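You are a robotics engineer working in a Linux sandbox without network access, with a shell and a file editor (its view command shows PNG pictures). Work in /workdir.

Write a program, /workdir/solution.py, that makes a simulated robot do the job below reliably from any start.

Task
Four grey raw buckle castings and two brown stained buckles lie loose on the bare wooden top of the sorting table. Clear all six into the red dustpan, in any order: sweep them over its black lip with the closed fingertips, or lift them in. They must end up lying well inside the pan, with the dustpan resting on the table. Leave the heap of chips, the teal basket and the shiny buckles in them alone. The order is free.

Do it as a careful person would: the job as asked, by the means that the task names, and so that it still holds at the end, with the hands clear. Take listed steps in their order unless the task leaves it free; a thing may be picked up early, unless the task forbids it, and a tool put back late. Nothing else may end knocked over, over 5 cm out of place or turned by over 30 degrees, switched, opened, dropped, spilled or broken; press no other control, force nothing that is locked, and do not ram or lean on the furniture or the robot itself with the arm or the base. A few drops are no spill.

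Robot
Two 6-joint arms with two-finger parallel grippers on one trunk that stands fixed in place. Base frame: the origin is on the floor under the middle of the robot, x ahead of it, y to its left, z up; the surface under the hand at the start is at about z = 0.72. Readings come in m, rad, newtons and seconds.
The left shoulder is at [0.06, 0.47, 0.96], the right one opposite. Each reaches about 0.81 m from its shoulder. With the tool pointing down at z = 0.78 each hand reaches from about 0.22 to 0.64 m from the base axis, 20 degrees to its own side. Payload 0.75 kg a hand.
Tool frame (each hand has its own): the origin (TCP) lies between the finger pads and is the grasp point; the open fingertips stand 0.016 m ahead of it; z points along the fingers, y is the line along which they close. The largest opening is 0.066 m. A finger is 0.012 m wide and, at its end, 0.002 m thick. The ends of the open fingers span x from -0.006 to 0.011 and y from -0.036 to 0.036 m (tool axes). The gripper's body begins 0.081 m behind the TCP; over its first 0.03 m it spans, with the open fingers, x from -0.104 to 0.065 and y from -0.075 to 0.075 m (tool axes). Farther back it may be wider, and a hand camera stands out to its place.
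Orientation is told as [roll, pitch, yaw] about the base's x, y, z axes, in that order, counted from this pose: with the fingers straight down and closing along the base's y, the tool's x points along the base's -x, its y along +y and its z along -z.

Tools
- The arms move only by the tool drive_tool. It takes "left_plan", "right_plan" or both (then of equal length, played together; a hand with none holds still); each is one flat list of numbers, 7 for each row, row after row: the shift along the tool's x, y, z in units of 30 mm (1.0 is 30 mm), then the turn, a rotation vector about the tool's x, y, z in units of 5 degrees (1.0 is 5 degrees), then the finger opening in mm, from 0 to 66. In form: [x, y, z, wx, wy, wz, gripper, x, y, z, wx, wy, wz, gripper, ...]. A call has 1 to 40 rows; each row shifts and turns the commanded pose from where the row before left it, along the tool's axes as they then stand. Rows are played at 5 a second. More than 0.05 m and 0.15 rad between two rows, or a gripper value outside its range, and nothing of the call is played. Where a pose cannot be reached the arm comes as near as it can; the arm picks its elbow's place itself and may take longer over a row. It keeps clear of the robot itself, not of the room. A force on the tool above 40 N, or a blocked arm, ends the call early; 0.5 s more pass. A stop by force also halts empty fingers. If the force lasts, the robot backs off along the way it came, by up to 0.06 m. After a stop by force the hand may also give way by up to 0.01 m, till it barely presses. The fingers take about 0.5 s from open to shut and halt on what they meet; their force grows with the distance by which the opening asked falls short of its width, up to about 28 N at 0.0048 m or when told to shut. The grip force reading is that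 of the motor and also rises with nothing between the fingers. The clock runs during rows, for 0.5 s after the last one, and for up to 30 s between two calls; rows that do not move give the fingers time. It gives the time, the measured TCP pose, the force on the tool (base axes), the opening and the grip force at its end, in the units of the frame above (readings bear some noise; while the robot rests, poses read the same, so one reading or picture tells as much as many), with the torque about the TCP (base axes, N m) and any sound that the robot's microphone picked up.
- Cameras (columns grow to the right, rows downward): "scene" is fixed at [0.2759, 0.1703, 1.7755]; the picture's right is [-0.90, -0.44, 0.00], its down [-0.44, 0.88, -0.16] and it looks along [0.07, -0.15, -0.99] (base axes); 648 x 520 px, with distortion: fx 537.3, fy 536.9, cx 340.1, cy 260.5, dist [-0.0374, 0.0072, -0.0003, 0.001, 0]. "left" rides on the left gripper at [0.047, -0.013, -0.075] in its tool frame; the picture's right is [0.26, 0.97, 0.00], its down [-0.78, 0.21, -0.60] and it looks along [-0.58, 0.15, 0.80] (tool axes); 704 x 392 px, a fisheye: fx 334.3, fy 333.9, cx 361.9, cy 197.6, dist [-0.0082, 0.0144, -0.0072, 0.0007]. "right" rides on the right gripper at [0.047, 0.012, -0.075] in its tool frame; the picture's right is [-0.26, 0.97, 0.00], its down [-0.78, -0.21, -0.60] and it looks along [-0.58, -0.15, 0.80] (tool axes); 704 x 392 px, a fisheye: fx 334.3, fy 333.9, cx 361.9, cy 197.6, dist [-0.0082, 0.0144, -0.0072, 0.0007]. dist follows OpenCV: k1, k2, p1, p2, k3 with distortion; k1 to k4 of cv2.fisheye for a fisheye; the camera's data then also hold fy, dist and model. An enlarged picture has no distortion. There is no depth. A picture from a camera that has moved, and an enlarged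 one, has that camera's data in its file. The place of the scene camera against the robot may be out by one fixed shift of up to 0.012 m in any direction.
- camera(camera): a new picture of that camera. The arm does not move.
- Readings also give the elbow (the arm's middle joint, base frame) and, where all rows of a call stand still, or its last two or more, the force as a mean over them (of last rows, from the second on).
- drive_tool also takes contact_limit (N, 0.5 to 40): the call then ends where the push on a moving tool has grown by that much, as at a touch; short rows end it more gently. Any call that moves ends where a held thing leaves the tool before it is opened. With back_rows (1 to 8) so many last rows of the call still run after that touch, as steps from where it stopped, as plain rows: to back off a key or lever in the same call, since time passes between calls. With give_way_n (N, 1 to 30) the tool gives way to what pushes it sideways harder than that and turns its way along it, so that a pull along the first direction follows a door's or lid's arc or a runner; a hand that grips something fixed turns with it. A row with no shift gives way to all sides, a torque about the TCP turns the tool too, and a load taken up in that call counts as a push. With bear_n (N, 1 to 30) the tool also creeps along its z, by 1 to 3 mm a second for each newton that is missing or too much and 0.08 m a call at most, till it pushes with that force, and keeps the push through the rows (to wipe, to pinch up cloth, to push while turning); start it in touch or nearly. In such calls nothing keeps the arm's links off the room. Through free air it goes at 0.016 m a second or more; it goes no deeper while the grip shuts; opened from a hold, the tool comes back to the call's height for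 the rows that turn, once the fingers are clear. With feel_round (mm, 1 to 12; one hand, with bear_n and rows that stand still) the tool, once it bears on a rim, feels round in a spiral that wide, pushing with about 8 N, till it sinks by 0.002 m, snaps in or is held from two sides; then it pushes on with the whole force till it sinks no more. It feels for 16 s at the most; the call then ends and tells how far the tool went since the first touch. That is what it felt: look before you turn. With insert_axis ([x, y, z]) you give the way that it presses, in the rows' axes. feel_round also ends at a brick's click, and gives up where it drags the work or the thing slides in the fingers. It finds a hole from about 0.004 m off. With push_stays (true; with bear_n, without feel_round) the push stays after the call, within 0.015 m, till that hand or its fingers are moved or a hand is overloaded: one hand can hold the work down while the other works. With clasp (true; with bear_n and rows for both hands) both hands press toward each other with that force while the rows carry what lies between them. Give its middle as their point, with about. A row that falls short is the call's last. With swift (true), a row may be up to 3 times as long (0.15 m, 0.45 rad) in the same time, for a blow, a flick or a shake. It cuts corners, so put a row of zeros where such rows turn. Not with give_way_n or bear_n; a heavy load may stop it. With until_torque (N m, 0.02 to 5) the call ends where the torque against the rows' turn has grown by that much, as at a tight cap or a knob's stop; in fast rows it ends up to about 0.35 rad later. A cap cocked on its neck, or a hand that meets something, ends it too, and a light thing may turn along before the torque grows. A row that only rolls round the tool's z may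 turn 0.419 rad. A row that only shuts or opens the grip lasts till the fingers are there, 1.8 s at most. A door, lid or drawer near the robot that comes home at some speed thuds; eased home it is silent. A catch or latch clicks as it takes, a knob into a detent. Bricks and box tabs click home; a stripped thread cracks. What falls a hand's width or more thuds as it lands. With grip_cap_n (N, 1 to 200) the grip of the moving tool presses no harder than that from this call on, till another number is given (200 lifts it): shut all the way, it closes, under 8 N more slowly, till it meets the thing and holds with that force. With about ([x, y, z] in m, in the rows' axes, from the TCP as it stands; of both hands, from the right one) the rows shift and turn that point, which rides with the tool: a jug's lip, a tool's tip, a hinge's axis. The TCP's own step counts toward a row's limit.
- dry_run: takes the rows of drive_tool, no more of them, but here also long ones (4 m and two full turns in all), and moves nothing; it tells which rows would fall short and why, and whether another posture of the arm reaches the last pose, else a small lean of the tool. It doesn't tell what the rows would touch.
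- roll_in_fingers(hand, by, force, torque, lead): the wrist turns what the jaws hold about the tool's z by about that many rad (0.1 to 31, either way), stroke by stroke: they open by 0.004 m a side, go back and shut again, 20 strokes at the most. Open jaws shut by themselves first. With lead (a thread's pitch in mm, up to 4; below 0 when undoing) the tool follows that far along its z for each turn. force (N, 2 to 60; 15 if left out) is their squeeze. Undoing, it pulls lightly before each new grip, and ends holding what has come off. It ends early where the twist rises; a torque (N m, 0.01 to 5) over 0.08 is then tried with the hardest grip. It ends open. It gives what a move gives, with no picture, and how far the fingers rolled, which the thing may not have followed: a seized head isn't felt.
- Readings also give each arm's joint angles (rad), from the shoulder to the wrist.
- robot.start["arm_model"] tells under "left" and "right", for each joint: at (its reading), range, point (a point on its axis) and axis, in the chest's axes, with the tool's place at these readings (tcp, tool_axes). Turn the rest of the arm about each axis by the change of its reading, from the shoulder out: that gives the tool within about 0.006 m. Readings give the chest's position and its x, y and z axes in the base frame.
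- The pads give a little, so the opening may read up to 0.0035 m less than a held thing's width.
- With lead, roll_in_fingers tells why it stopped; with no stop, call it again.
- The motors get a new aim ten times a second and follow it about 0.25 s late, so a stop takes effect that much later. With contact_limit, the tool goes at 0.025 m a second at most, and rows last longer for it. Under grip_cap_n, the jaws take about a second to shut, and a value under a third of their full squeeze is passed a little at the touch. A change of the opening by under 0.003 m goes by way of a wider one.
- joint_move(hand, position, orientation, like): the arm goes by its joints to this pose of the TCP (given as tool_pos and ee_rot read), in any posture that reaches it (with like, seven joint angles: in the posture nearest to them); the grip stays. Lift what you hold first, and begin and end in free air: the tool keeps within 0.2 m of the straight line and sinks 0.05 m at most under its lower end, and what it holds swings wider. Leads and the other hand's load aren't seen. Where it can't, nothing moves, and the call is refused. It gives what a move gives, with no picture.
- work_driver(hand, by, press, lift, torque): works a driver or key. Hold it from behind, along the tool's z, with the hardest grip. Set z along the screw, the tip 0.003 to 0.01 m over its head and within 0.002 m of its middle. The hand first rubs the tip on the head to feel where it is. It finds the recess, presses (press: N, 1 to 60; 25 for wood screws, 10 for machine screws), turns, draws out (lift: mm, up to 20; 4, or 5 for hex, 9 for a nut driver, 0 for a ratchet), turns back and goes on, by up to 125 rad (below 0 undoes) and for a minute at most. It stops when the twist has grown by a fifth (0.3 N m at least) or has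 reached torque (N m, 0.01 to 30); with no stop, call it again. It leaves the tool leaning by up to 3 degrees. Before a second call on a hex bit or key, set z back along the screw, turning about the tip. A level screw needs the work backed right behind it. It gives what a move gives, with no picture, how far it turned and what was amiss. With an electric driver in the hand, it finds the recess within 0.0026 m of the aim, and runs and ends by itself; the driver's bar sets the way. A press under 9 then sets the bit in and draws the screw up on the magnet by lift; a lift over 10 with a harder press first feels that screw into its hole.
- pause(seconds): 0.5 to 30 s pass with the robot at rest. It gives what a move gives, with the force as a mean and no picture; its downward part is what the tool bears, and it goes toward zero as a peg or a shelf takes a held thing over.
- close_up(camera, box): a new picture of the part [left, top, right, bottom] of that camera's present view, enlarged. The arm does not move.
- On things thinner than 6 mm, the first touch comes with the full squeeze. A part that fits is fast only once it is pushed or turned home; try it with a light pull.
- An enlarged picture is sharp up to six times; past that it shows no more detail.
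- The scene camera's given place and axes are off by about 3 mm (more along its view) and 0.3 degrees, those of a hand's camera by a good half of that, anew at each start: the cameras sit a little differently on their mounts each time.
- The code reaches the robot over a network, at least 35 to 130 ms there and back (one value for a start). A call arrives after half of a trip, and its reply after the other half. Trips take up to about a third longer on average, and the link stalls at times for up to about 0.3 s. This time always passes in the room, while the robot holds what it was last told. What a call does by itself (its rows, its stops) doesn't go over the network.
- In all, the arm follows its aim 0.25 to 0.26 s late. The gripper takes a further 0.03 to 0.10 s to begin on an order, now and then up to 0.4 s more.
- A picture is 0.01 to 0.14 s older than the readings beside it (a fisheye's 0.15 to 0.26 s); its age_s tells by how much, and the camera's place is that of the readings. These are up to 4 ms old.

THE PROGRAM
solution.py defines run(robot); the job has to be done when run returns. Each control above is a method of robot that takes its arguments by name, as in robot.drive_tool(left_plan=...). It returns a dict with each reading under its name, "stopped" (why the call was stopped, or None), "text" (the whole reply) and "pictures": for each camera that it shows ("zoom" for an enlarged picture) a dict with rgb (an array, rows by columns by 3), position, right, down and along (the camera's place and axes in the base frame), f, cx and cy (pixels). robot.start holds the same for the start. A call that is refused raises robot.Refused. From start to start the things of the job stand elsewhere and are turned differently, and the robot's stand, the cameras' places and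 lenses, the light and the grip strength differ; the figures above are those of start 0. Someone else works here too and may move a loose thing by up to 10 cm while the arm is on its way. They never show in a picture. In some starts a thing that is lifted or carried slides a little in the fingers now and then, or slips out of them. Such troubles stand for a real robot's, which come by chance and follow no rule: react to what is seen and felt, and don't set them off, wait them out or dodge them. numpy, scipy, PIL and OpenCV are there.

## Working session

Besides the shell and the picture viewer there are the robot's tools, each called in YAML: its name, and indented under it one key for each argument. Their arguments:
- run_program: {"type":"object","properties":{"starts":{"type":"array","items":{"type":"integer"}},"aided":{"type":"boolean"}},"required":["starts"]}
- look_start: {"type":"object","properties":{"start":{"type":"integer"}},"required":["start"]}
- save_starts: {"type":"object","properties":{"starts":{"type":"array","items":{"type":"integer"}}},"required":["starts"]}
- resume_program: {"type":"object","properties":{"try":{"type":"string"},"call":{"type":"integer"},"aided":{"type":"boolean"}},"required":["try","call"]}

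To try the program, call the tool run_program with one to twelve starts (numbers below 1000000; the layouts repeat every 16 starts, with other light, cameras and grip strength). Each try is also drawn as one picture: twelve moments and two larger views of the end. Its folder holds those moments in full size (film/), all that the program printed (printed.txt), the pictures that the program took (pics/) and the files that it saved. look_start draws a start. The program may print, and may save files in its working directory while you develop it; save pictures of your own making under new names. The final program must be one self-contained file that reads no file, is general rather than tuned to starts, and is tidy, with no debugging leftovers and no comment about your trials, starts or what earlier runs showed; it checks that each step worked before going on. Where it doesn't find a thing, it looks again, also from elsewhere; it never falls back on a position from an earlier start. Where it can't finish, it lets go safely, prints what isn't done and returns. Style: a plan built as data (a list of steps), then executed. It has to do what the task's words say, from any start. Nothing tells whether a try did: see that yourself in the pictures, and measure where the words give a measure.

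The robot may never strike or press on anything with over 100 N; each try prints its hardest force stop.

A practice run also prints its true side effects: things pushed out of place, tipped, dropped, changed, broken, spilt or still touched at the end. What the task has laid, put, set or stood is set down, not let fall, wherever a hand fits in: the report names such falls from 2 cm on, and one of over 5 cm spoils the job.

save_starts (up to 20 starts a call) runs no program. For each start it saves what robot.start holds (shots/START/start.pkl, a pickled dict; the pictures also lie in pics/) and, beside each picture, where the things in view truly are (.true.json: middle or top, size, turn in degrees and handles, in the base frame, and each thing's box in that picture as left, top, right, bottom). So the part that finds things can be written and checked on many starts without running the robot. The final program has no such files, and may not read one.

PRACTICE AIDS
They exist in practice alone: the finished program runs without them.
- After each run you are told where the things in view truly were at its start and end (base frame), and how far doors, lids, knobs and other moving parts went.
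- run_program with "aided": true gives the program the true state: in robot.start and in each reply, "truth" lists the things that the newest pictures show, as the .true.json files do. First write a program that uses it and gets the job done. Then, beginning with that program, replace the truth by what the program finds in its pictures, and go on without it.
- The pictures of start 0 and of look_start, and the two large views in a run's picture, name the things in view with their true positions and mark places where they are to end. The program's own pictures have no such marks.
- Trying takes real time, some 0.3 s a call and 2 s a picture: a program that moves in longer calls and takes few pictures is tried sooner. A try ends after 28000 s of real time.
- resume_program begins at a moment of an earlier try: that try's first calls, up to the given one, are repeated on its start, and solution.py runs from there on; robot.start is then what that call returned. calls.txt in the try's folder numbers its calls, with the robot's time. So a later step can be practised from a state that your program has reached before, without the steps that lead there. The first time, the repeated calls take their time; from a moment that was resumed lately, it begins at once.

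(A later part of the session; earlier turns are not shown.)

```bash
cd /workdir; for s in 10 13; do echo == $s; grep -v "^ *[0-9.]* [lr] tip" runs/006_start$s/trace.txt | grep -E 'make_room|approach|!!|pan ' | uniq | cut -c1-130 | head -36;  grep -B42 -m1 '!! straddle' runs/006_start$s/trace.txt | cut -c1-150 | head -34; done
```

```text
== 10
   pan [ 0.3809 -0.0053] 89.7
   pan [ 0.4327 -0.0532] 90.1
-- approach [ 0.3218 -0.1565] hd 0 ln 0 op 0.042 cost -0.01
   pan [ 0.4284 -0.0588] 90.1
-- approach [0.6045 0.1468] hd -0 ln 20 op 0.052 cost 0.20
   pan [ 0.4279 -0.0612] 90.1
-- approach [0.4209 0.252 ] hd 2 ln 0 op 0.052 cost -0.14
   pan [ 0.4297 -0.06  ] 90.1
-- approach [0.6486 0.3108] hd 39 ln 20 op 0.052 cost 0.24
   pan [ 0.4289 -0.0599] 90.1
-- approach [0.4336 0.3885] hd -91 ln 0 op 0.052 cost -0.06
   pan [ 0.4299 -0.0592] 90.1
   pan [ 0.43   -0.0585] 90.1
-- approach [0.548  0.1812] hd 0 ln 0 op 0.052 cost -0.15
   pan [ 0.429 -0.058] 90.1
-- approach [0.6066 0.3081] hd 40 ln 0 op 0.052 cost -0.10
   pan [ 0.429  -0.0584] 90.1
   pan [ 0.4287 -0.0583] 90.0
-- make_room
   pan [ 0.4495 -0.059 ] 90.8
-- make_room
   pan [ 0.461 -0.052] 92.6
-- approach [ 0.4386 -0.1627] hd 0 ln 16 op 0.052 cost 0.17
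   pan [ 0.4598 -0.0523] 92.6
!! straddle: the fingers did not come down beside the piece
   pan [ 0.4598 -0.0522] 92.5
-- approach [ 0.4374 -0.1629] hd -1 ln 12 op 0.052 cost 0.54
   pan [ 0.4608 -0.0522] 92.5
!! straddle: the fingers did not come down beside the piece
   pan [ 0.4604 -0.0522] 92.5
-- approach [ 0.4384 -0.1635] hd 0 ln 16 op 0.052 cost 0.68
   pan [ 0.4599 -0.0517] 92.5
!! straddle: the fingers did not come down beside the piece
   pan [ 0.4602 -0.0518] 92.6
-- approach [ 0.4377 -0.1626] hd 1 ln 12 op 0.052 cost 0.88
   pan [ 0.4605 -0.0523] 92.6
 345.4 r tip 512.4 -46.9 h 98.2 hd 43 ln 6.7 roll -0.4 lag -25.4 -23.9 -29.8 F [5.2, 4.9, -6.9] op 0.0 
 346.2 r tip 516.9 -42.6 h 141.5 hd 43 ln 9.5 roll -0.2 lag -21.4 -20.2 -1.3 F [-7.5, -6.4, 2.6] op 0.0 
 350.3 r tip 224.5 -653.5 h 280.8 hd -0 ln 0.1 roll 0.7 lag -25.5 -13.7 0.8 F [-7.2, 8.7, -7.5] op 66.0 
   pan [ 0.461 -0.052] 92.6
   pieces 459.4 -40.9 37d s=0.82; 397.5 14.0 -145d s=0.81; 456.2 15.0 40d s=0.80; 511.2 17.7 45d s=0.80; 405.9 -51.6 146d s=0.77; 438.6 -162.7 90d s=0
-- approach [ 0.4386 -0.1627] hd 0 ln 16 op 0.052 cost 0.17
 358.5 r tip 380.0 -221.5 h 125.0 hd -1 ln 15.6 roll -0.5 lag -25.7 -23.5 5.0 F [-9.1, -8.0, 2.2] op 66.0 
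 359.7 r tip 386.5 -215.0 h 93.8 hd -0 ln 16.4 roll 0.1 lag -19.4 -17.2 8.8 F [2.9, 2.1, 6.1] op 66.0 
 361.2 r tip 382.8 -184.0 h 80.6 hd -0 ln 15.8 roll -0.3 lag -22.8 -21.1 0.6 F [-9.7, -11.6, 2.4] op 66.0 
   skew [-0.33 -0.72  3.62]
   pieces 437.4 -163.1 89d s=0.76
   pan [ 0.4598 -0.0523] 92.6
-- straddle
 363.4 r tip 401.0 -184.3 h 41.0 hd -1 ln 15.5 roll -0.8 lag -24.9 -21.1 1.1 F [-9.3, -8.7, 6.2] op 53.9 
 365.2 r tip 421.7 -172.0 h 21.3 hd -1 ln 16.0 roll -0.1 lag -23.1 -20.9 1.3 F [-8.2, -7.4, 6.1] op 53.9 
   pieces 437.3 -163.1 90d s=0.78
 366.8 r tip 426.3 -171.8 h 11.2 hd -0 ln 16.0 roll -0.0 lag -23.0 -20.7 1.2 F [-10.0, -7.8, 6.1] op 53.0 
 367.5 r tip 426.3 -171.7 h 5.2 hd -0 ln 15.9 roll -0.0 lag -23.0 -20.6 2.2 F [-10.9, -9.0, 6.2] op 53.0 
 368.3 r tip 426.5 -171.5 h 2.4 hd -0 ln 16.0 roll 0.1 lag -22.8 -20.4 2.4 F [-7.6, -6.8, 6.9] op 53.0 
 369.3 r tip 427.4 -171.3 h 1.1 hd -0 ln 16.3 roll 0.3 lag -22.0 -20.3 4.1 F [-7.1, -5.7, 13.3] op 53.2 
 370.1 r tip 428.2 -170.2 h 1.3 hd -0 ln 16.5 roll 0.5 lag -21.2 -19.2 7.3 F [-4.4, -1.2, 15.2] op 53.5 
 370.9 r tip 427.7 -170.4 h 1.2 hd 1 ln 16.3 roll 0.3 lag -21.7 -19.4 -3.8 F [4.8, 4.8, -1.0] op 52.8 
   pieces 436.8 -163.0 91d s=0.69
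 372.3 r tip 425.2 -173.2 h 43.8 hd 0 ln 15.5 roll -0.6 lag -24.0 -22.0 -14.1 F [10.2, 11.3, -8.9] op 52.8 
 373.9 r tip 426.8 -169.4 h 24.8 hd 0 ln 17.0 roll 1.3 lag -17.7 -18.7 4.8 F [4.2, 2.6, 5.7] op 52.8 
   pieces 437.2 -162.9 90d s=0.76
 375.0 r tip 426.2 -172.2 h 10.6 hd 0 ln 15.6 roll -0.2 lag -22.9 -21.3 0.6 F [-12.4, -10.6, 4.6] op 52.8 
 375.7 r tip 426.5 -172.7 h 5.0 hd -0 ln 15.6 roll -0.3 lag -22.6 -21.7 2.0 F [-9.4, -7.4, 7.1] op 52.8 
 376.5 r tip 426.6 -172.9 h 1.4 hd -0 ln 15.6 roll -0.2 lag -22.5 -21.9 1.4 F [-9.5, -8.2, 7.1] op 52.8 
 377.3 r tip 427.4 -172.0 h 1.3 hd -0 ln 15.7 roll -0.1 lag -21.7 -21.1 4.3 F [-11.3, -9.6, 11.7] op 52.4 
 378.1 r tip 427.4 -172.2 h 1.4 hd -0 ln 15.7 roll -0.2 lag -21.7 -21.2 -3.5 F [-4.0, -3.1, -0.8] op 53.2 
   pieces 436.8 -163.1 91d s=0.72
 379.5 r tip 423.9 -175.5 h 40.5 hd -1 ln 14.7 roll -1.4 lag -24.9 -24.2 -17.4 F [5.0, 5.6, -9.3] op 53.0 
 381.1 r tip 426.7 -169.8 h 23.9 hd 1 ln 17.6 roll 1.7 lag -17.9 -19.0 3.8 F [3.2, 2.2, 5.8] op 53.0 
== 13
   pan [ 0.3692 -0.0621] 89.7
   pan [ 0.4216 -0.1098] 89.9
-- approach [ 0.3123 -0.214 ] hd 1 ln 0 op 0.052 cost -0.06
   pan [ 0.4286 -0.1066] 89.9
-- approach [0.5683 0.1481] hd -93 ln 16 op 0.052 cost 0.18
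   pan [ 0.4281 -0.1065] 89.9
-- approach [0.3701 0.1786] hd -8 ln 0 op 0.052 cost -0.14
   pan [ 0.4335 -0.1077] 89.9
-- approach [0.3698 0.3477] hd 48 ln 0 op 0.052 cost -0.08
   pan [ 0.4345 -0.1087] 89.9
-- make_room
   pan [ 0.4344 -0.1199] 89.3
-- approach [0.576  0.0728] hd -67 ln 28 op 0.052 cost 0.86
   pan [ 0.4237 -0.1203] 89.3
!! straddle: the fingers did not come down beside the piece
   pan [ 0.4233 -0.1201] 89.1
-- approach [0.5432 0.1812] hd -95 ln 0 op 0.052 cost -0.09
   pan [ 0.4298 -0.1199] 89.1
!! straddle: the fingers did not come down beside the piece
   pan [ 0.4299 -0.12  ] 89.3
-- approach [0.5718 0.0726] hd -68 ln 24 op 0.052 cost 1.00
   pan [ 0.4256 -0.1197] 89.3
!! straddle: the fingers did not come down beside the piece
   pan [ 0.4256 -0.1198] 89.3
-- approach [0.5453 0.1817] hd 85 ln 0 op 0.052 cost 0.00
   pan [ 0.4299 -0.1187] 89.3
!! straddle: the fingers did not come down beside the piece
   pan [ 0.4297 -0.1189] 89.2
-- approach [0.5716 0.074 ] hd -67 ln 24 op 0.052 cost 1.22
   pan [ 0.4254 -0.1199] 89.2
!! straddle: the fingers did not come down beside the piece
   pan [ 0.4258 -0.1197] 89.3
-- approach [0.5441 0.1819] hd -3 ln 0 op 0.066 cost 0.15
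   pan [ 0.4325 -0.12  ] 89.3
!! straddle: the fingers did not come down beside the piece
   pan [ 0.4322 -0.1199] 89.3
   pan [ 0.4344 -0.1199] 89.3
   pieces 438.8 -50.8 -146d s=0.81; 380.1 -50.5 -149d s=0.80; 379.9 -119.9 140d s=0.79; 553.8 181.5 -5d s=0.73; 576.0 72.8 35d s=0.72
-- approach [0.576  0.0728] hd -67 ln 28 op 0.052 cost 0.86
 179.9 l tip 520.4 137.4 h 125.9 hd -67 ln 27.0 roll 0.0 lag -2.9 29.5 6.0 F [-14.7, 8.3, 0.8] op 66.1 
 181.1 l tip 524.3 133.6 h 95.5 hd -67 ln 27.5 roll 0.2 lag 1.0 25.9 10.5 F [4.3, -1.8, 5.5] op 66.1 
 182.8 l tip 551.5 147.7 h 80.2 hd -67 ln 27.1 roll -0.1 lag -4.0 26.3 0.3 F [-18.4, 8.9, 1.5] op 66.1 
   skew [-1.78 -0.2  -0.18]
   pieces 565.3 72.4 34d s=0.76
   pan [ 0.4237 -0.1203] 89.3
-- straddle
 185.8 l tip 556.3 119.3 h 39.0 hd -68 ln 27.0 roll 0.1 lag -1.1 26.9 -0.9 F [-2.8, 2.3, 3.6] op 53.6 
 187.7 l tip 560.7 95.6 h 19.3 hd -68 ln 28.0 roll -0.1 lag -2.5 27.3 -0.7 F [-17.5, 10.7, 4.7] op 53.6 
   pieces 564.7 75.2 33d s=0.66
 189.3 l tip 565.7 90.6 h 9.5 hd -69 ln 28.0 roll -0.1 lag -1.5 27.5 -0.5 F [-21.9, 13.3, 4.6] op 56.0 
 190.1 l tip 566.1 90.1 h 4.7 hd -70 ln 28.3 roll 0.3 lag -0.2 27.0 1.6 F [-4.9, 4.0, 4.6] op 52.2 
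 190.9 l tip 564.6 91.0 h -0.4 hd -70 ln 27.9 roll 0.0 lag -1.6 27.9 -0.4 F [-15.1, 9.7, 7.3] op 52.2 
 191.7 l tip 564.8 90.9 h -0.4 hd -70 ln 27.9 roll 0.0 lag -1.4 27.8 2.6 F [-20.6, 13.8, 10.1] op 51.9 
 192.5 l tip 564.9 90.8 h -0.5 hd -70 ln 28.0 roll -0.0 lag -1.3 27.7 -3.9 F [-3.5, 2.0, 2.9] op 51.9 
   pieces 564.3 76.0 33d s=0.65
 193.9 l tip 561.2 92.2 h 34.5 hd -70 ln 26.8 roll -0.9 lag -4.7 28.9 -23.4 F [18.1, -11.0, -9.1] op 52.1 
 194.8 l tip 561.2 92.4 h 42.1 hd -70 ln 26.8 roll -0.9 lag -4.7 29.1 -24.2 F [17.8, -10.4, -8.8] op 52.1 
 196.6 l tip 566.9 96.0 h 24.0 hd -69 ln 29.5 roll 1.4 lag 0.4 24.2 3.8 F [5.6, -3.8, 4.2] op 52.1 
   pieces 564.7 75.1 34d s=0.65
 197.8 l tip 562.4 91.5 h 8.6 hd -68 ln 27.7 roll -0.3 lag -1.8 28.4 -1.4 F [-20.2, 14.0, 5.3] op 52.1 
 198.6 l tip 563.1 91.3 h 1.7 hd -69 ln 27.7 roll -0.1 lag -3.4 28.2 -1.3 F [-19.4, 11.2, 5.8] op 52.1 
 199.4 l tip 563.6 90.8 h -0.3 hd -69 ln 27.7 roll -0.1 lag -2.9 27.7 -0.3 F [-19.2, 12.7, 8.0] op 52.0 
 200.2 l tip 564.9 90.0 h -0.5 hd -68 ln 27.9 roll 0.1 lag -1.6 26.9 2.5 F [-21.5, 14.4, 11.4] op 51.8 
 201.1 l tip 564.9 89.9 h -0.5 hd -68 ln 27.9 roll -0.0 lag -1.6 26.8 -5.1 F [-3.3, 2.6, 2.0] op 51.9 
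   pieces 564.4 75.6 34d s=0.66
 202.5 l tip 561.0 92.0 h 33.6 hd -69 ln 26.8 roll -0.8 lag -5.2 28.7 -24.3 F [16.9, -10.3, -8.3] op 52.2 
 203.3 l tip 560.4 92.4 h 41.8 hd -69 ln 26.5 roll -1.0 lag -5.7 29.1 -25.5 F [11.0, -7.7, -8.7] op 52.2 
 205.1 l tip 566.6 94.7 h 24.0 hd -68 ln 29.6 roll 1.2 lag -0.8 23.5 3.8 F [5.8, -3.2, 4.7] op 52.2 
   pieces 564.8 74.4 33d s=0.68
 206.4 l tip 563.5 90.1 h 8.6 hd -68 ln 27.6 roll -0.3 lag -2.1 27.6 -1.4 F [-20.7, 13.5, 5.4] op 52.2 
```

```bash
cd /workdir; for s in 10 13 12; do echo == $s; grep -A22 -m2 -e '-- make_room' runs/006_start$s/trace.txt | cut -c1-130 | grep -v pieces; done; echo; sed -n 7,26p runs/006_start12/trace.txt | cut -c1-130
```

```text
== 10
-- make_room
 283.0 r tip 486.9 -63.1 h 105.9 hd 44 ln 4.6 roll -0.4 lag 2.3 -10.8 -4.1 F [-20.0, -19.5, -0.2] op 14.5 
 284.2 r tip 490.6 -58.1 h 51.7 hd 44 ln 5.6 roll -0.2 lag 5.9 -6.1 1.7 F [4.3, 5.2, 5.1] op 0.2 
 285.4 r tip 485.0 -55.3 h 18.9 hd 44 ln 5.8 roll -0.1 lag 6.2 -9.5 6.9 F [5.6, 5.0, 4.7] op 0.2 
 286.1 r tip 484.5 -55.6 h 15.2 hd 45 ln 5.7 roll -0.1 lag 5.8 -9.8 6.2 F [0.9, 1.3, 5.3] op 0.2 
 286.9 r tip 484.2 -55.3 h 12.6 hd 45 ln 5.8 roll -0.0 lag 5.5 -9.5 6.6 F [5.2, 5.2, 4.7] op 0.2 
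 287.7 r tip 483.2 -55.6 h 8.3 hd 45 ln 5.6 roll -0.1 lag 4.5 -9.8 5.3 F [-2.2, -1.9, 4.8] op 0.2 
 288.5 r tip 482.4 -56.3 h 3.7 hd 45 ln 5.3 roll -0.1 lag 3.7 -10.4 3.7 F [-6.1, -5.8, 5.2] op 0.2 
 289.3 r tip 482.6 -55.8 h 2.8 hd 45 ln 5.5 roll -0.1 lag 3.9 -10.0 5.8 F [-15.6, -15.0, 8.2] op 0.2 
 290.1 r tip 482.9 -55.0 h 3.0 hd 45 ln 5.7 roll -0.0 lag 4.2 -9.2 9.0 F [-9.0, -9.2, 9.0] op 0.2 
 291.6 r tip 506.1 -50.7 h 3.0 hd 45 ln 5.9 roll 0.1 lag -7.6 -5.0 9.0 F [-26.8, -21.0, 9.2] op 0.2 
-- park
 293.8 r tip 504.2 -58.5 h 104.6 hd 45 ln 3.1 roll -0.0 lag -9.0 -12.2 -23.4 F [21.1, 19.9, -3.6] op 0.2 
 294.9 r tip 507.8 -55.1 h 136.2 hd 45 ln 5.3 roll -0.0 lag -5.8 -9.2 -0.2 F [-9.6, -7.7, 0.4] op 0.2 
 298.9 r tip 239.5 -640.8 h 284.5 hd -0 ln -0.1 roll 0.4 lag -10.5 -0.9 4.5 F [-7.6, 7.5, -7.7] op 65.8 
   pan [ 0.4495 -0.059 ] 90.8
-- look_out
 305.3 l tip 282.3 419.6 h 163.0 hd -0 ln 1.1 roll 0.4 lag 2.0 -0.5 3.0 F [0.9, 1.5, 8.1] op 66.2 
-- look_out
 308.1 l tip 456.7 418.6 h 161.6 hd -0 ln 0.4 roll 0.7 lag -3.4 -1.6 1.6 F [-15.9, 2.1, -1.6] op 66.2 
--
-- make_room
 335.6 r tip 501.1 -65.7 h 112.7 hd 43 ln 9.1 roll -0.2 lag -4.1 -13.7 2.7 F [-16.8, -15.4, 1.0] op 0.0 
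 336.8 r tip 502.7 -64.3 h 56.5 hd 43 ln 9.7 roll -0.1 lag -2.6 -12.5 6.5 F [4.9, 3.3, 4.5] op 0.0 
 338.2 r tip 501.5 -55.2 h 12.2 hd 43 ln 9.0 roll -0.2 lag -6.3 -15.2 0.2 F [-20.2, -20.0, 6.1] op 0.0 
 339.0 r tip 501.9 -54.9 h 9.3 hd 43 ln 9.0 roll -0.2 lag -5.9 -14.9 0.3 F [-20.9, -21.3, 6.7] op 0.0 
 339.8 r tip 502.7 -53.6 h 7.8 hd 43 ln 9.4 roll -0.2 lag -5.2 -13.7 1.8 F [-7.2, -8.3, 5.1] op 0.0 
 340.6 r tip 501.6 -54.0 h 4.1 hd 43 ln 9.1 roll -0.2 lag -6.2 -14.0 1.1 F [-18.4, -18.7, 5.3] op 0.0 
 341.3 r tip 502.4 -53.1 h 3.4 hd 43 ln 9.5 roll -0.2 lag -5.5 -13.2 3.4 F [-12.8, -13.1, 6.4] op 0.0 
 342.1 r tip 502.7 -52.9 h 3.3 hd 43 ln 9.5 roll -0.2 lag -5.2 -13.0 6.3 F [-19.3, -19.3, 9.9] op 0.0 
 343.3 r tip 516.9 -41.9 h 3.5 hd 43 ln 9.9 roll -0.3 lag -21.5 -19.6 6.5 F [-25.1, -23.2, 7.8] op 0.0 
-- park
 345.4 r tip 512.4 -46.9 h 98.2 hd 43 ln 6.7 roll -0.4 lag -25.4 -23.9 -29.8 F [5.2, 4.9, -6.9] op 0.0 
 346.2 r tip 516.9 -42.6 h 141.5 hd 43 ln 9.5 roll -0.2 lag -21.4 -20.2 -1.3 F [-7.5, -6.4, 2.6] op 0.0 
 350.3 r tip 224.5 -653.5 h 280.8 hd -0 ln 0.1 roll 0.7 lag -25.5 -13.7 0.8 F [-7.2, 8.7, -7.5] op 66.0 
   pan [ 0.461 -0.052] 92.6
-- approach [ 0.4386 -0.1627] hd 0 ln 16 op 0.052 cost 0.17
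 358.5 r tip 380.0 -221.5 h 125.0 hd -1 ln 15.6 roll -0.5 lag -25.7 -23.5 5.0 F [-9.1, -8.0, 2.2] op 66.0 
 359.7 r tip 386.5 -215.0 h 93.8 hd -0 ln 16.4 roll 0.1 lag -19.4 -17.2 8.8 F [2.9, 2.1, 6.1] op 66.0 
 361.2 r tip 382.8 -184.0 h 80.6 hd -0 ln 15.8 roll -0.3 lag -22.8 -21.1 0.6 F [-9.7, -11.6, 2.4] op 66.0 
   skew [-0.33 -0.72  3.62]
   pan [ 0.4598 -0.0523] 92.6
== 13
-- make_room
 156.6 l tip 436.1 -98.3 h 105.3 hd -57 ln 31.0 roll 0.6 lag 1.6 3.6 -4.6 F [6.0, -7.9, 3.9] op 23.4 
 157.8 l tip 435.9 -98.0 h 49.3 hd -57 ln 31.3 roll 0.6 lag 1.4 4.0 -0.6 F [1.3, -2.6, 4.9] op 0.0 
 159.1 l tip 433.5 -97.3 h 11.2 hd -56 ln 31.1 roll 0.0 lag 0.5 8.6 -0.7 F [-14.6, 23.5, 5.9] op 0.0 
 159.9 l tip 433.5 -97.7 h 8.6 hd -56 ln 31.2 roll -0.0 lag 0.5 8.3 -0.3 F [-13.8, 23.0, 6.6] op 0.0 
 160.7 l tip 433.6 -97.9 h 5.3 hd -56 ln 31.2 roll -0.0 lag 0.6 8.1 -0.6 F [-14.5, 23.6, 7.5] op 0.0 
 161.5 l tip 433.7 -98.4 h 3.4 hd -56 ln 31.3 roll -0.0 lag 0.7 7.6 0.5 F [-12.9, 23.0, 8.0] op 0.0 
 162.3 l tip 434.4 -99.4 h 3.4 hd -56 ln 31.6 roll -0.0 lag 1.3 6.7 3.5 F [-14.3, 22.6, 9.4] op 0.0 
 163.2 l tip 434.9 -100.3 h 3.3 hd -56 ln 31.9 roll -0.0 lag 1.8 5.8 6.3 F [-12.8, 22.2, 10.8] op 0.0 
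 164.4 l tip 437.9 -113.9 h 3.4 hd -56 ln 32.3 roll 0.0 lag 4.7 27.3 6.4 F [-16.0, 26.8, 10.4] op 0.0 
-- park
 166.4 l tip 430.0 -109.1 h 95.8 hd -56 ln 29.0 roll 0.1 lag -2.7 31.4 -31.8 F [-1.8, 3.6, -8.3] op 0.0 
 167.2 l tip 430.4 -109.2 h 112.0 hd -56 ln 28.9 roll -0.0 lag -2.3 31.3 -32.8 F [-1.6, 3.0, -8.1] op 0.0 
 171.7 l tip 247.6 659.2 h 287.3 hd -0 ln 0.2 roll -0.4 lag -2.5 19.3 7.3 F [-8.2, -7.6, -7.1] op 66.1 
   pan [ 0.4344 -0.1199] 89.3
-- approach [0.576  0.0728] hd -67 ln 28 op 0.052 cost 0.86
 179.9 l tip 520.4 137.4 h 125.9 hd -67 ln 27.0 roll 0.0 lag -2.9 29.5 6.0 F [-14.7, 8.3, 0.8] op 66.1 
 181.1 l tip 524.3 133.6 h 95.5 hd -67 ln 27.5 roll 0.2 lag 1.0 25.9 10.5 F [4.3, -1.8, 5.5] op 66.1 
 182.8 l tip 551.5 147.7 h 80.2 hd -67 ln 27.1 roll -0.1 lag -4.0 26.3 0.3 F [-18.4, 8.9, 1.5] op 66.1 
   skew [-1.78 -0.2  -0.18]
   pan [ 0.4237 -0.1203] 89.3
== 12
-- make_room
 187.2 r tip 415.4 -140.8 h 113.4 hd 44 ln -0.6 roll -0.5 lag 3.3 -12.5 3.4 F [-15.3, -15.1, 0.2] op 18.8 
 188.3 r tip 417.4 -136.2 h 57.3 hd 44 ln -0.3 roll -0.5 lag 5.2 -8.0 7.3 F [4.2, 3.5, 4.6] op 0.0 
 189.7 r tip 411.5 -127.8 h 17.2 hd 44 ln 0.1 roll -0.3 lag 4.5 -7.7 5.2 F [5.2, 4.1, 5.4] op 0.0 
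 190.4 r tip 410.4 -127.7 h 13.9 hd 44 ln 0.1 roll -0.3 lag 3.4 -7.6 4.9 F [2.9, 1.0, 5.2] op 0.0 
 191.2 r tip 410.4 -127.8 h 10.0 hd 44 ln 0.1 roll -0.3 lag 3.4 -7.7 4.0 F [2.4, 1.8, 5.7] op 0.0 
 191.9 r tip 410.1 -127.8 h 6.8 hd 44 ln 0.1 roll -0.3 lag 3.1 -7.7 3.8 F [1.1, 1.0, 5.6] op 0.0 
 192.7 r tip 409.7 -128.0 h 3.8 hd 44 ln -0.0 roll -0.3 lag 2.7 -7.8 3.8 F [0.5, 0.8, 5.0] op 0.0 
 193.4 r tip 410.3 -127.8 h 3.2 hd 44 ln 0.1 roll -0.3 lag 3.3 -7.7 6.2 F [0.2, -0.1, 7.7] op 0.0 
 194.2 r tip 410.8 -127.4 h 3.2 hd 45 ln 0.4 roll -0.3 lag 3.7 -7.3 9.2 F [-5.5, -5.5, 13.0] op 0.0 
 195.8 r tip 430.4 -98.7 h 3.2 hd 45 ln 0.5 roll -0.3 lag 5.8 -8.9 9.2 F [-15.6, -16.7, 12.4] op 0.0 
-- park
 197.7 r tip 422.1 -102.4 h 105.0 hd 44 ln -2.7 roll -0.3 lag -1.9 -12.0 -23.1 F [-2.2, -2.5, -9.2] op 0.0 
 198.5 r tip 422.6 -101.5 h 112.7 hd 44 ln -2.9 roll -0.2 lag -1.3 -11.1 -23.4 F [-2.8, -1.6, -8.2] op 0.0 
 201.8 r tip 249.9 -639.6 h 280.4 hd -0 ln 0.3 roll 0.1 lag -0.2 0.4 0.4 F [-8.2, 6.7, -7.9] op 65.9 
   pan [ 0.3745 -0.1067] 89.5
-- approach [ 0.3176 -0.2109] hd 0 ln 0 op 0.052 cost -0.07
 208.5 r tip 308.0 -257.3 h 125.4 hd -0 ln -0.3 roll -1.1 lag 0.3 -11.1 5.4 F [-9.0, -7.7, 1.4] op 65.9 
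 209.7 r tip 312.8 -251.6 h 92.8 hd 0 ln 0.3 roll -0.5 lag 4.9 -5.5 7.8 F [3.7, 1.9, 6.2] op 65.9 
 211.1 r tip 308.8 -221.2 h 80.4 hd 0 ln 0.1 roll -0.8 lag 1.2 -10.1 0.4 F [-8.8, -10.6, 1.6] op 65.9 
   skew [ 0.71 -0.99 -2.4 ]

  13.6 r tip 372.9 -26.1 h 113.7 hd 54 ln 0.3 roll 0.0 lag -0.2 -0.4 3.7 F [-13.0, -19.4, -0.8] op 15.3 
  14.8 r tip 375.3 -22.1 h 57.2 hd 55 ln 0.6 roll 0.0 lag 2.1 3.6 7.2 F [1.6, 4.1, 4.8] op 0.0 
  16.1 r tip 373.0 -26.3 h 20.5 hd 55 ln 0.2 roll 0.0 lag 2.0 3.0 8.5 F [4.0, 5.3, 4.4] op 0.0 
  16.9 r tip 372.3 -26.9 h 15.8 hd 55 ln -0.0 roll 0.0 lag 1.4 2.4 6.8 F [-0.8, 0.7, 5.5] op 0.0 
  17.6 r tip 371.4 -28.5 h 9.8 hd 55 ln -0.4 roll 0.0 lag 0.5 0.9 3.8 F [-6.6, -9.0, 5.3] op 0.0 
  18.4 r tip 371.7 -28.7 h 7.2 hd 55 ln -0.4 roll 0.0 lag 0.8 0.7 4.2 F [-7.2, -10.1, 5.2] op 0.0 
  19.2 r tip 371.8 -28.7 h 4.5 hd 55 ln -0.3 roll 0.0 lag 0.9 0.7 4.5 F [-5.6, -7.0, 4.7] op 0.0 
  19.9 r tip 371.9 -28.7 h 2.9 hd 55 ln -0.3 roll 0.0 lag 1.0 0.7 5.9 F [-6.7, -8.4, 8.4] op 0.0 
  20.7 r tip 372.1 -27.7 h 2.9 hd 55 ln -0.2 roll 0.0 lag 1.2 1.7 8.9 F [-13.2, -18.2, 11.3] op 0.0 
  23.2 r tip 355.1 -94.0 h 3.2 hd 55 ln 1.3 roll 0.0 lag 3.9 10.1 9.2 F [10.4, 17.0, 7.7] op 0.0 
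-- park
  25.2 r tip 346.4 -107.2 h 111.6 hd 55 ln -2.3 roll 0.2 lag -4.1 -2.4 -16.5 F [-1.6, -2.5, -8.9] op 0.0 
  28.4 r tip 249.5 -635.7 h 273.2 hd 0 ln 0.4 roll 1.3 lag -0.6 4.0 -6.8 F [-8.2, 8.3, -7.3] op 66.4 
-- park
-- park
   pan [ 0.3547 -0.1304] 89.7
   pieces 327.2 301.7 85d s=0.79; 534.6 231.9 105d s=0.77; 413.9 308.6 -97d s=0.77; 402.4 147.6 99d s=0.76; 316.2 -206.9 91d s=0.6
-- approach [ 0.4359 -0.2076] hd 91 ln 0 op 0.061 cost 0.52
  36.2 r tip 401.5 -228.6 h 117.6 hd 90 ln -0.7 roll 0.3 lag 0.6 -10.1 -2.4 F [-12.5, -9.5, 0.0] op 66.4 
  37.4 r tip 405.5 -223.5 h 86.9 hd 91 ln -0.5 roll -0.2 lag 4.4 -5.1 1.9 F [3.6, 2.3, 6.7] op 66.4 
```

```bash
cd /workdir; grep -v "^ *[0-9.]* [lr] tip" runs/006_start11/trace.txt | grep -E 'make_room|approach|!!|pan |;|look' | uniq | cut -c1-200 | tail -42; echo; grep -v "^ *[0-9.]* [lr] tip" runs/006_start9/trace.txt | tail -24 | cut -c1-200;  ls runs/006_start9/pics | grep png | tail -22 | tr '\n' ' '; ls runs/006_start11/pics | grep png | tail -12 | tr '\n' ' '
```

```text
-- approach [0.4371 0.3626] hd -54 ln 0 op 0.052 cost -0.13
   pan [ 0.4074 -0.1332] 88.9
-- make_room
   pan [ 0.4094 -0.1032] 89.0
   pieces 462.0 -39.5 37d s=0.82; 402.6 -38.1 -147d s=0.81; 349.4 -35.5 29d s=0.81; 563.1 232.5 -164d s=0.73; 359.4 -102.9 48d s=0.64; 435.3 -211.2 89d s=0.56
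-- approach [0.5631 0.2325] hd -74 ln 0 op 0.052 cost -0.11
   pan [ 0.411 -0.103] 89.0
-- make_room
   pan [ 0.4152 -0.0735] 91.8
   pieces 464.7 -6.8 40d s=0.82; 352.0 -8.5 31d s=0.81; 405.5 -62.6 -145d s=0.81; 405.4 -8.7 -145d s=0.81; 365.1 -75.4 51d s=0.64; 440.0 -210.9 -91d s=0.60
-- approach [ 0.44   -0.2109] hd 167 ln 40 op 0.052 cost 1.53
   pan [ 0.4167 -0.0718] 91.8
!! straddle: the piece is no longer where it was seen
   pan [ 0.4159 -0.0718] 91.7
   pieces 466.3 -5.2 39d s=0.82; 353.5 -6.9 31d s=0.81; 407.1 -60.9 -145d s=0.81; 406.9 -7.1 -145d s=0.81; 366.7 -73.8 51d s=0.64; 437.0 -206.5 90d s=0.52
-- make_room
!! make_room: the hand met something on its way down
   pan [ 0.4163 -0.0679] 91.8
   pieces 466.1 -0.9 40d s=0.82; 353.5 -2.6 31d s=0.81; 406.6 -2.7 -145d s=0.81; 407.1 -56.7 -145d s=0.81; 366.7 -69.7 51d s=0.66; 437.0 -206.7 90d s=0.51
-- make_room
!! make_room: the hand met something on its way down
!! release: stopped in row 1 (right hand): the force on the tool passed its limit at 40 N (the readings are from after the stop); the commanded pose is now the measured one
   pan [ 0.4252 -0.0514] 93.2
   pieces 473.6 15.9 41d s=0.82; 361.0 11.5 33d s=0.81; 414.3 12.6 -144d s=0.81; 416.5 -40.8 -144d s=0.80; 375.8 -55.0 52d s=0.66
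-- look_out
   pieces 481.9 12.4 40d s=0.82; 423.3 -44.8 -145d s=0.52
-- look_out
   pieces 431.3 -44.0 -143d s=0.81; 389.5 -58.5 52d s=0.66; 492.2 15.3 40d s=0.59; 449.2 -211.1 91d s=0.58
-- make_room
   pan [ 0.4242 -0.0379] 94.9
   pieces 471.2 31.9 43d s=0.82; 358.2 23.1 34d s=0.81; 411.6 25.7 -142d s=0.81; 415.3 -27.7 -141d s=0.80; 375.2 -43.0 54d s=0.67
-- look_out
   pieces 478.3 28.3 43d s=0.81; 440.2 -210.8 91d s=0.55
-- look_out
-- approach [ 0.4402 -0.2108] hd 91 ln 40 op 0.066 cost 1.38
   pan [ 0.4154 -0.0311] 94.9
!! pinch: the fingers did not close on the piece's sides
   pan [ 0.4154 -0.031 ] 94.9
   pieces 462.0 38.2 43d s=0.82; 349.4 29.9 34d s=0.81; 405.9 -21.4 -142d s=0.81; 402.8 32.7 -143d s=0.81; 366.4 -36.1 54d s=0.68
-- look_out
   pieces 484.4 20.1 41d s=0.79; 426.4 -36.6 -145d s=0.54
-- look_out

-- carry
-- set_down
-- release
-- park
   pan [ 0.3759 -0.1   ] 89.1
   pieces 433.3 -39.2 -144d s=0.84; 378.6 -39.3 32d s=0.82; 316.6 -33.0 -153d s=0.82; 321.5 -99.4 25d s=0.80
-- look_out
   pieces 
-- look_out
   pieces 
-- look_out
   pieces 
-- look_out
   pieces 317.9 -34.1 -152d s=0.66
-- park
-- look_out
   pieces 
-- look_out
   pieces 
-- look_out
   pieces 438.0 -38.3 -143d s=0.77
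-- look_out
   pieces 327.8 -98.6 25d s=0.85; 322.3 -32.1 -152d s=0.76; 439.0 -36.6 -142d s=0.75; 384.2 -37.5 32d s=0.62
-- park
198_left.png 199_scene.png 202_left.png 211_left.png 212_scene.png 230_scene.png 231_zoom.png 232_zoom.png 233_zoom.png 234_zoom.png 235_zoom.png 236_zoom.png 237_zoom.png 238_zoom.png 240_left.png 242_left.png 245_left.png 247_left.png 250_right.png 253_right.png 255_right.png 257_right.png 425_zoom.png 426_zoom.png 427_zoom.png 428_zoom.png 429_zoom.png 431_left.png 433_left.png 435_left.png 437_left.png 440_right.png 443_right.png 445_right.png 
```

```bash
cd /workdir; python3 - <<'E'
import cv2, numpy as np
ims=[cv2.imread(f'runs/006_start9/pics/{n}_right.png') for n in ('250','253','255','257')]
cv2.imwrite('view/look9.png', np.vstack([np.hstack(ims[:2]),np.hstack(ims[2:])]))
E
```

```text
(no output)
```

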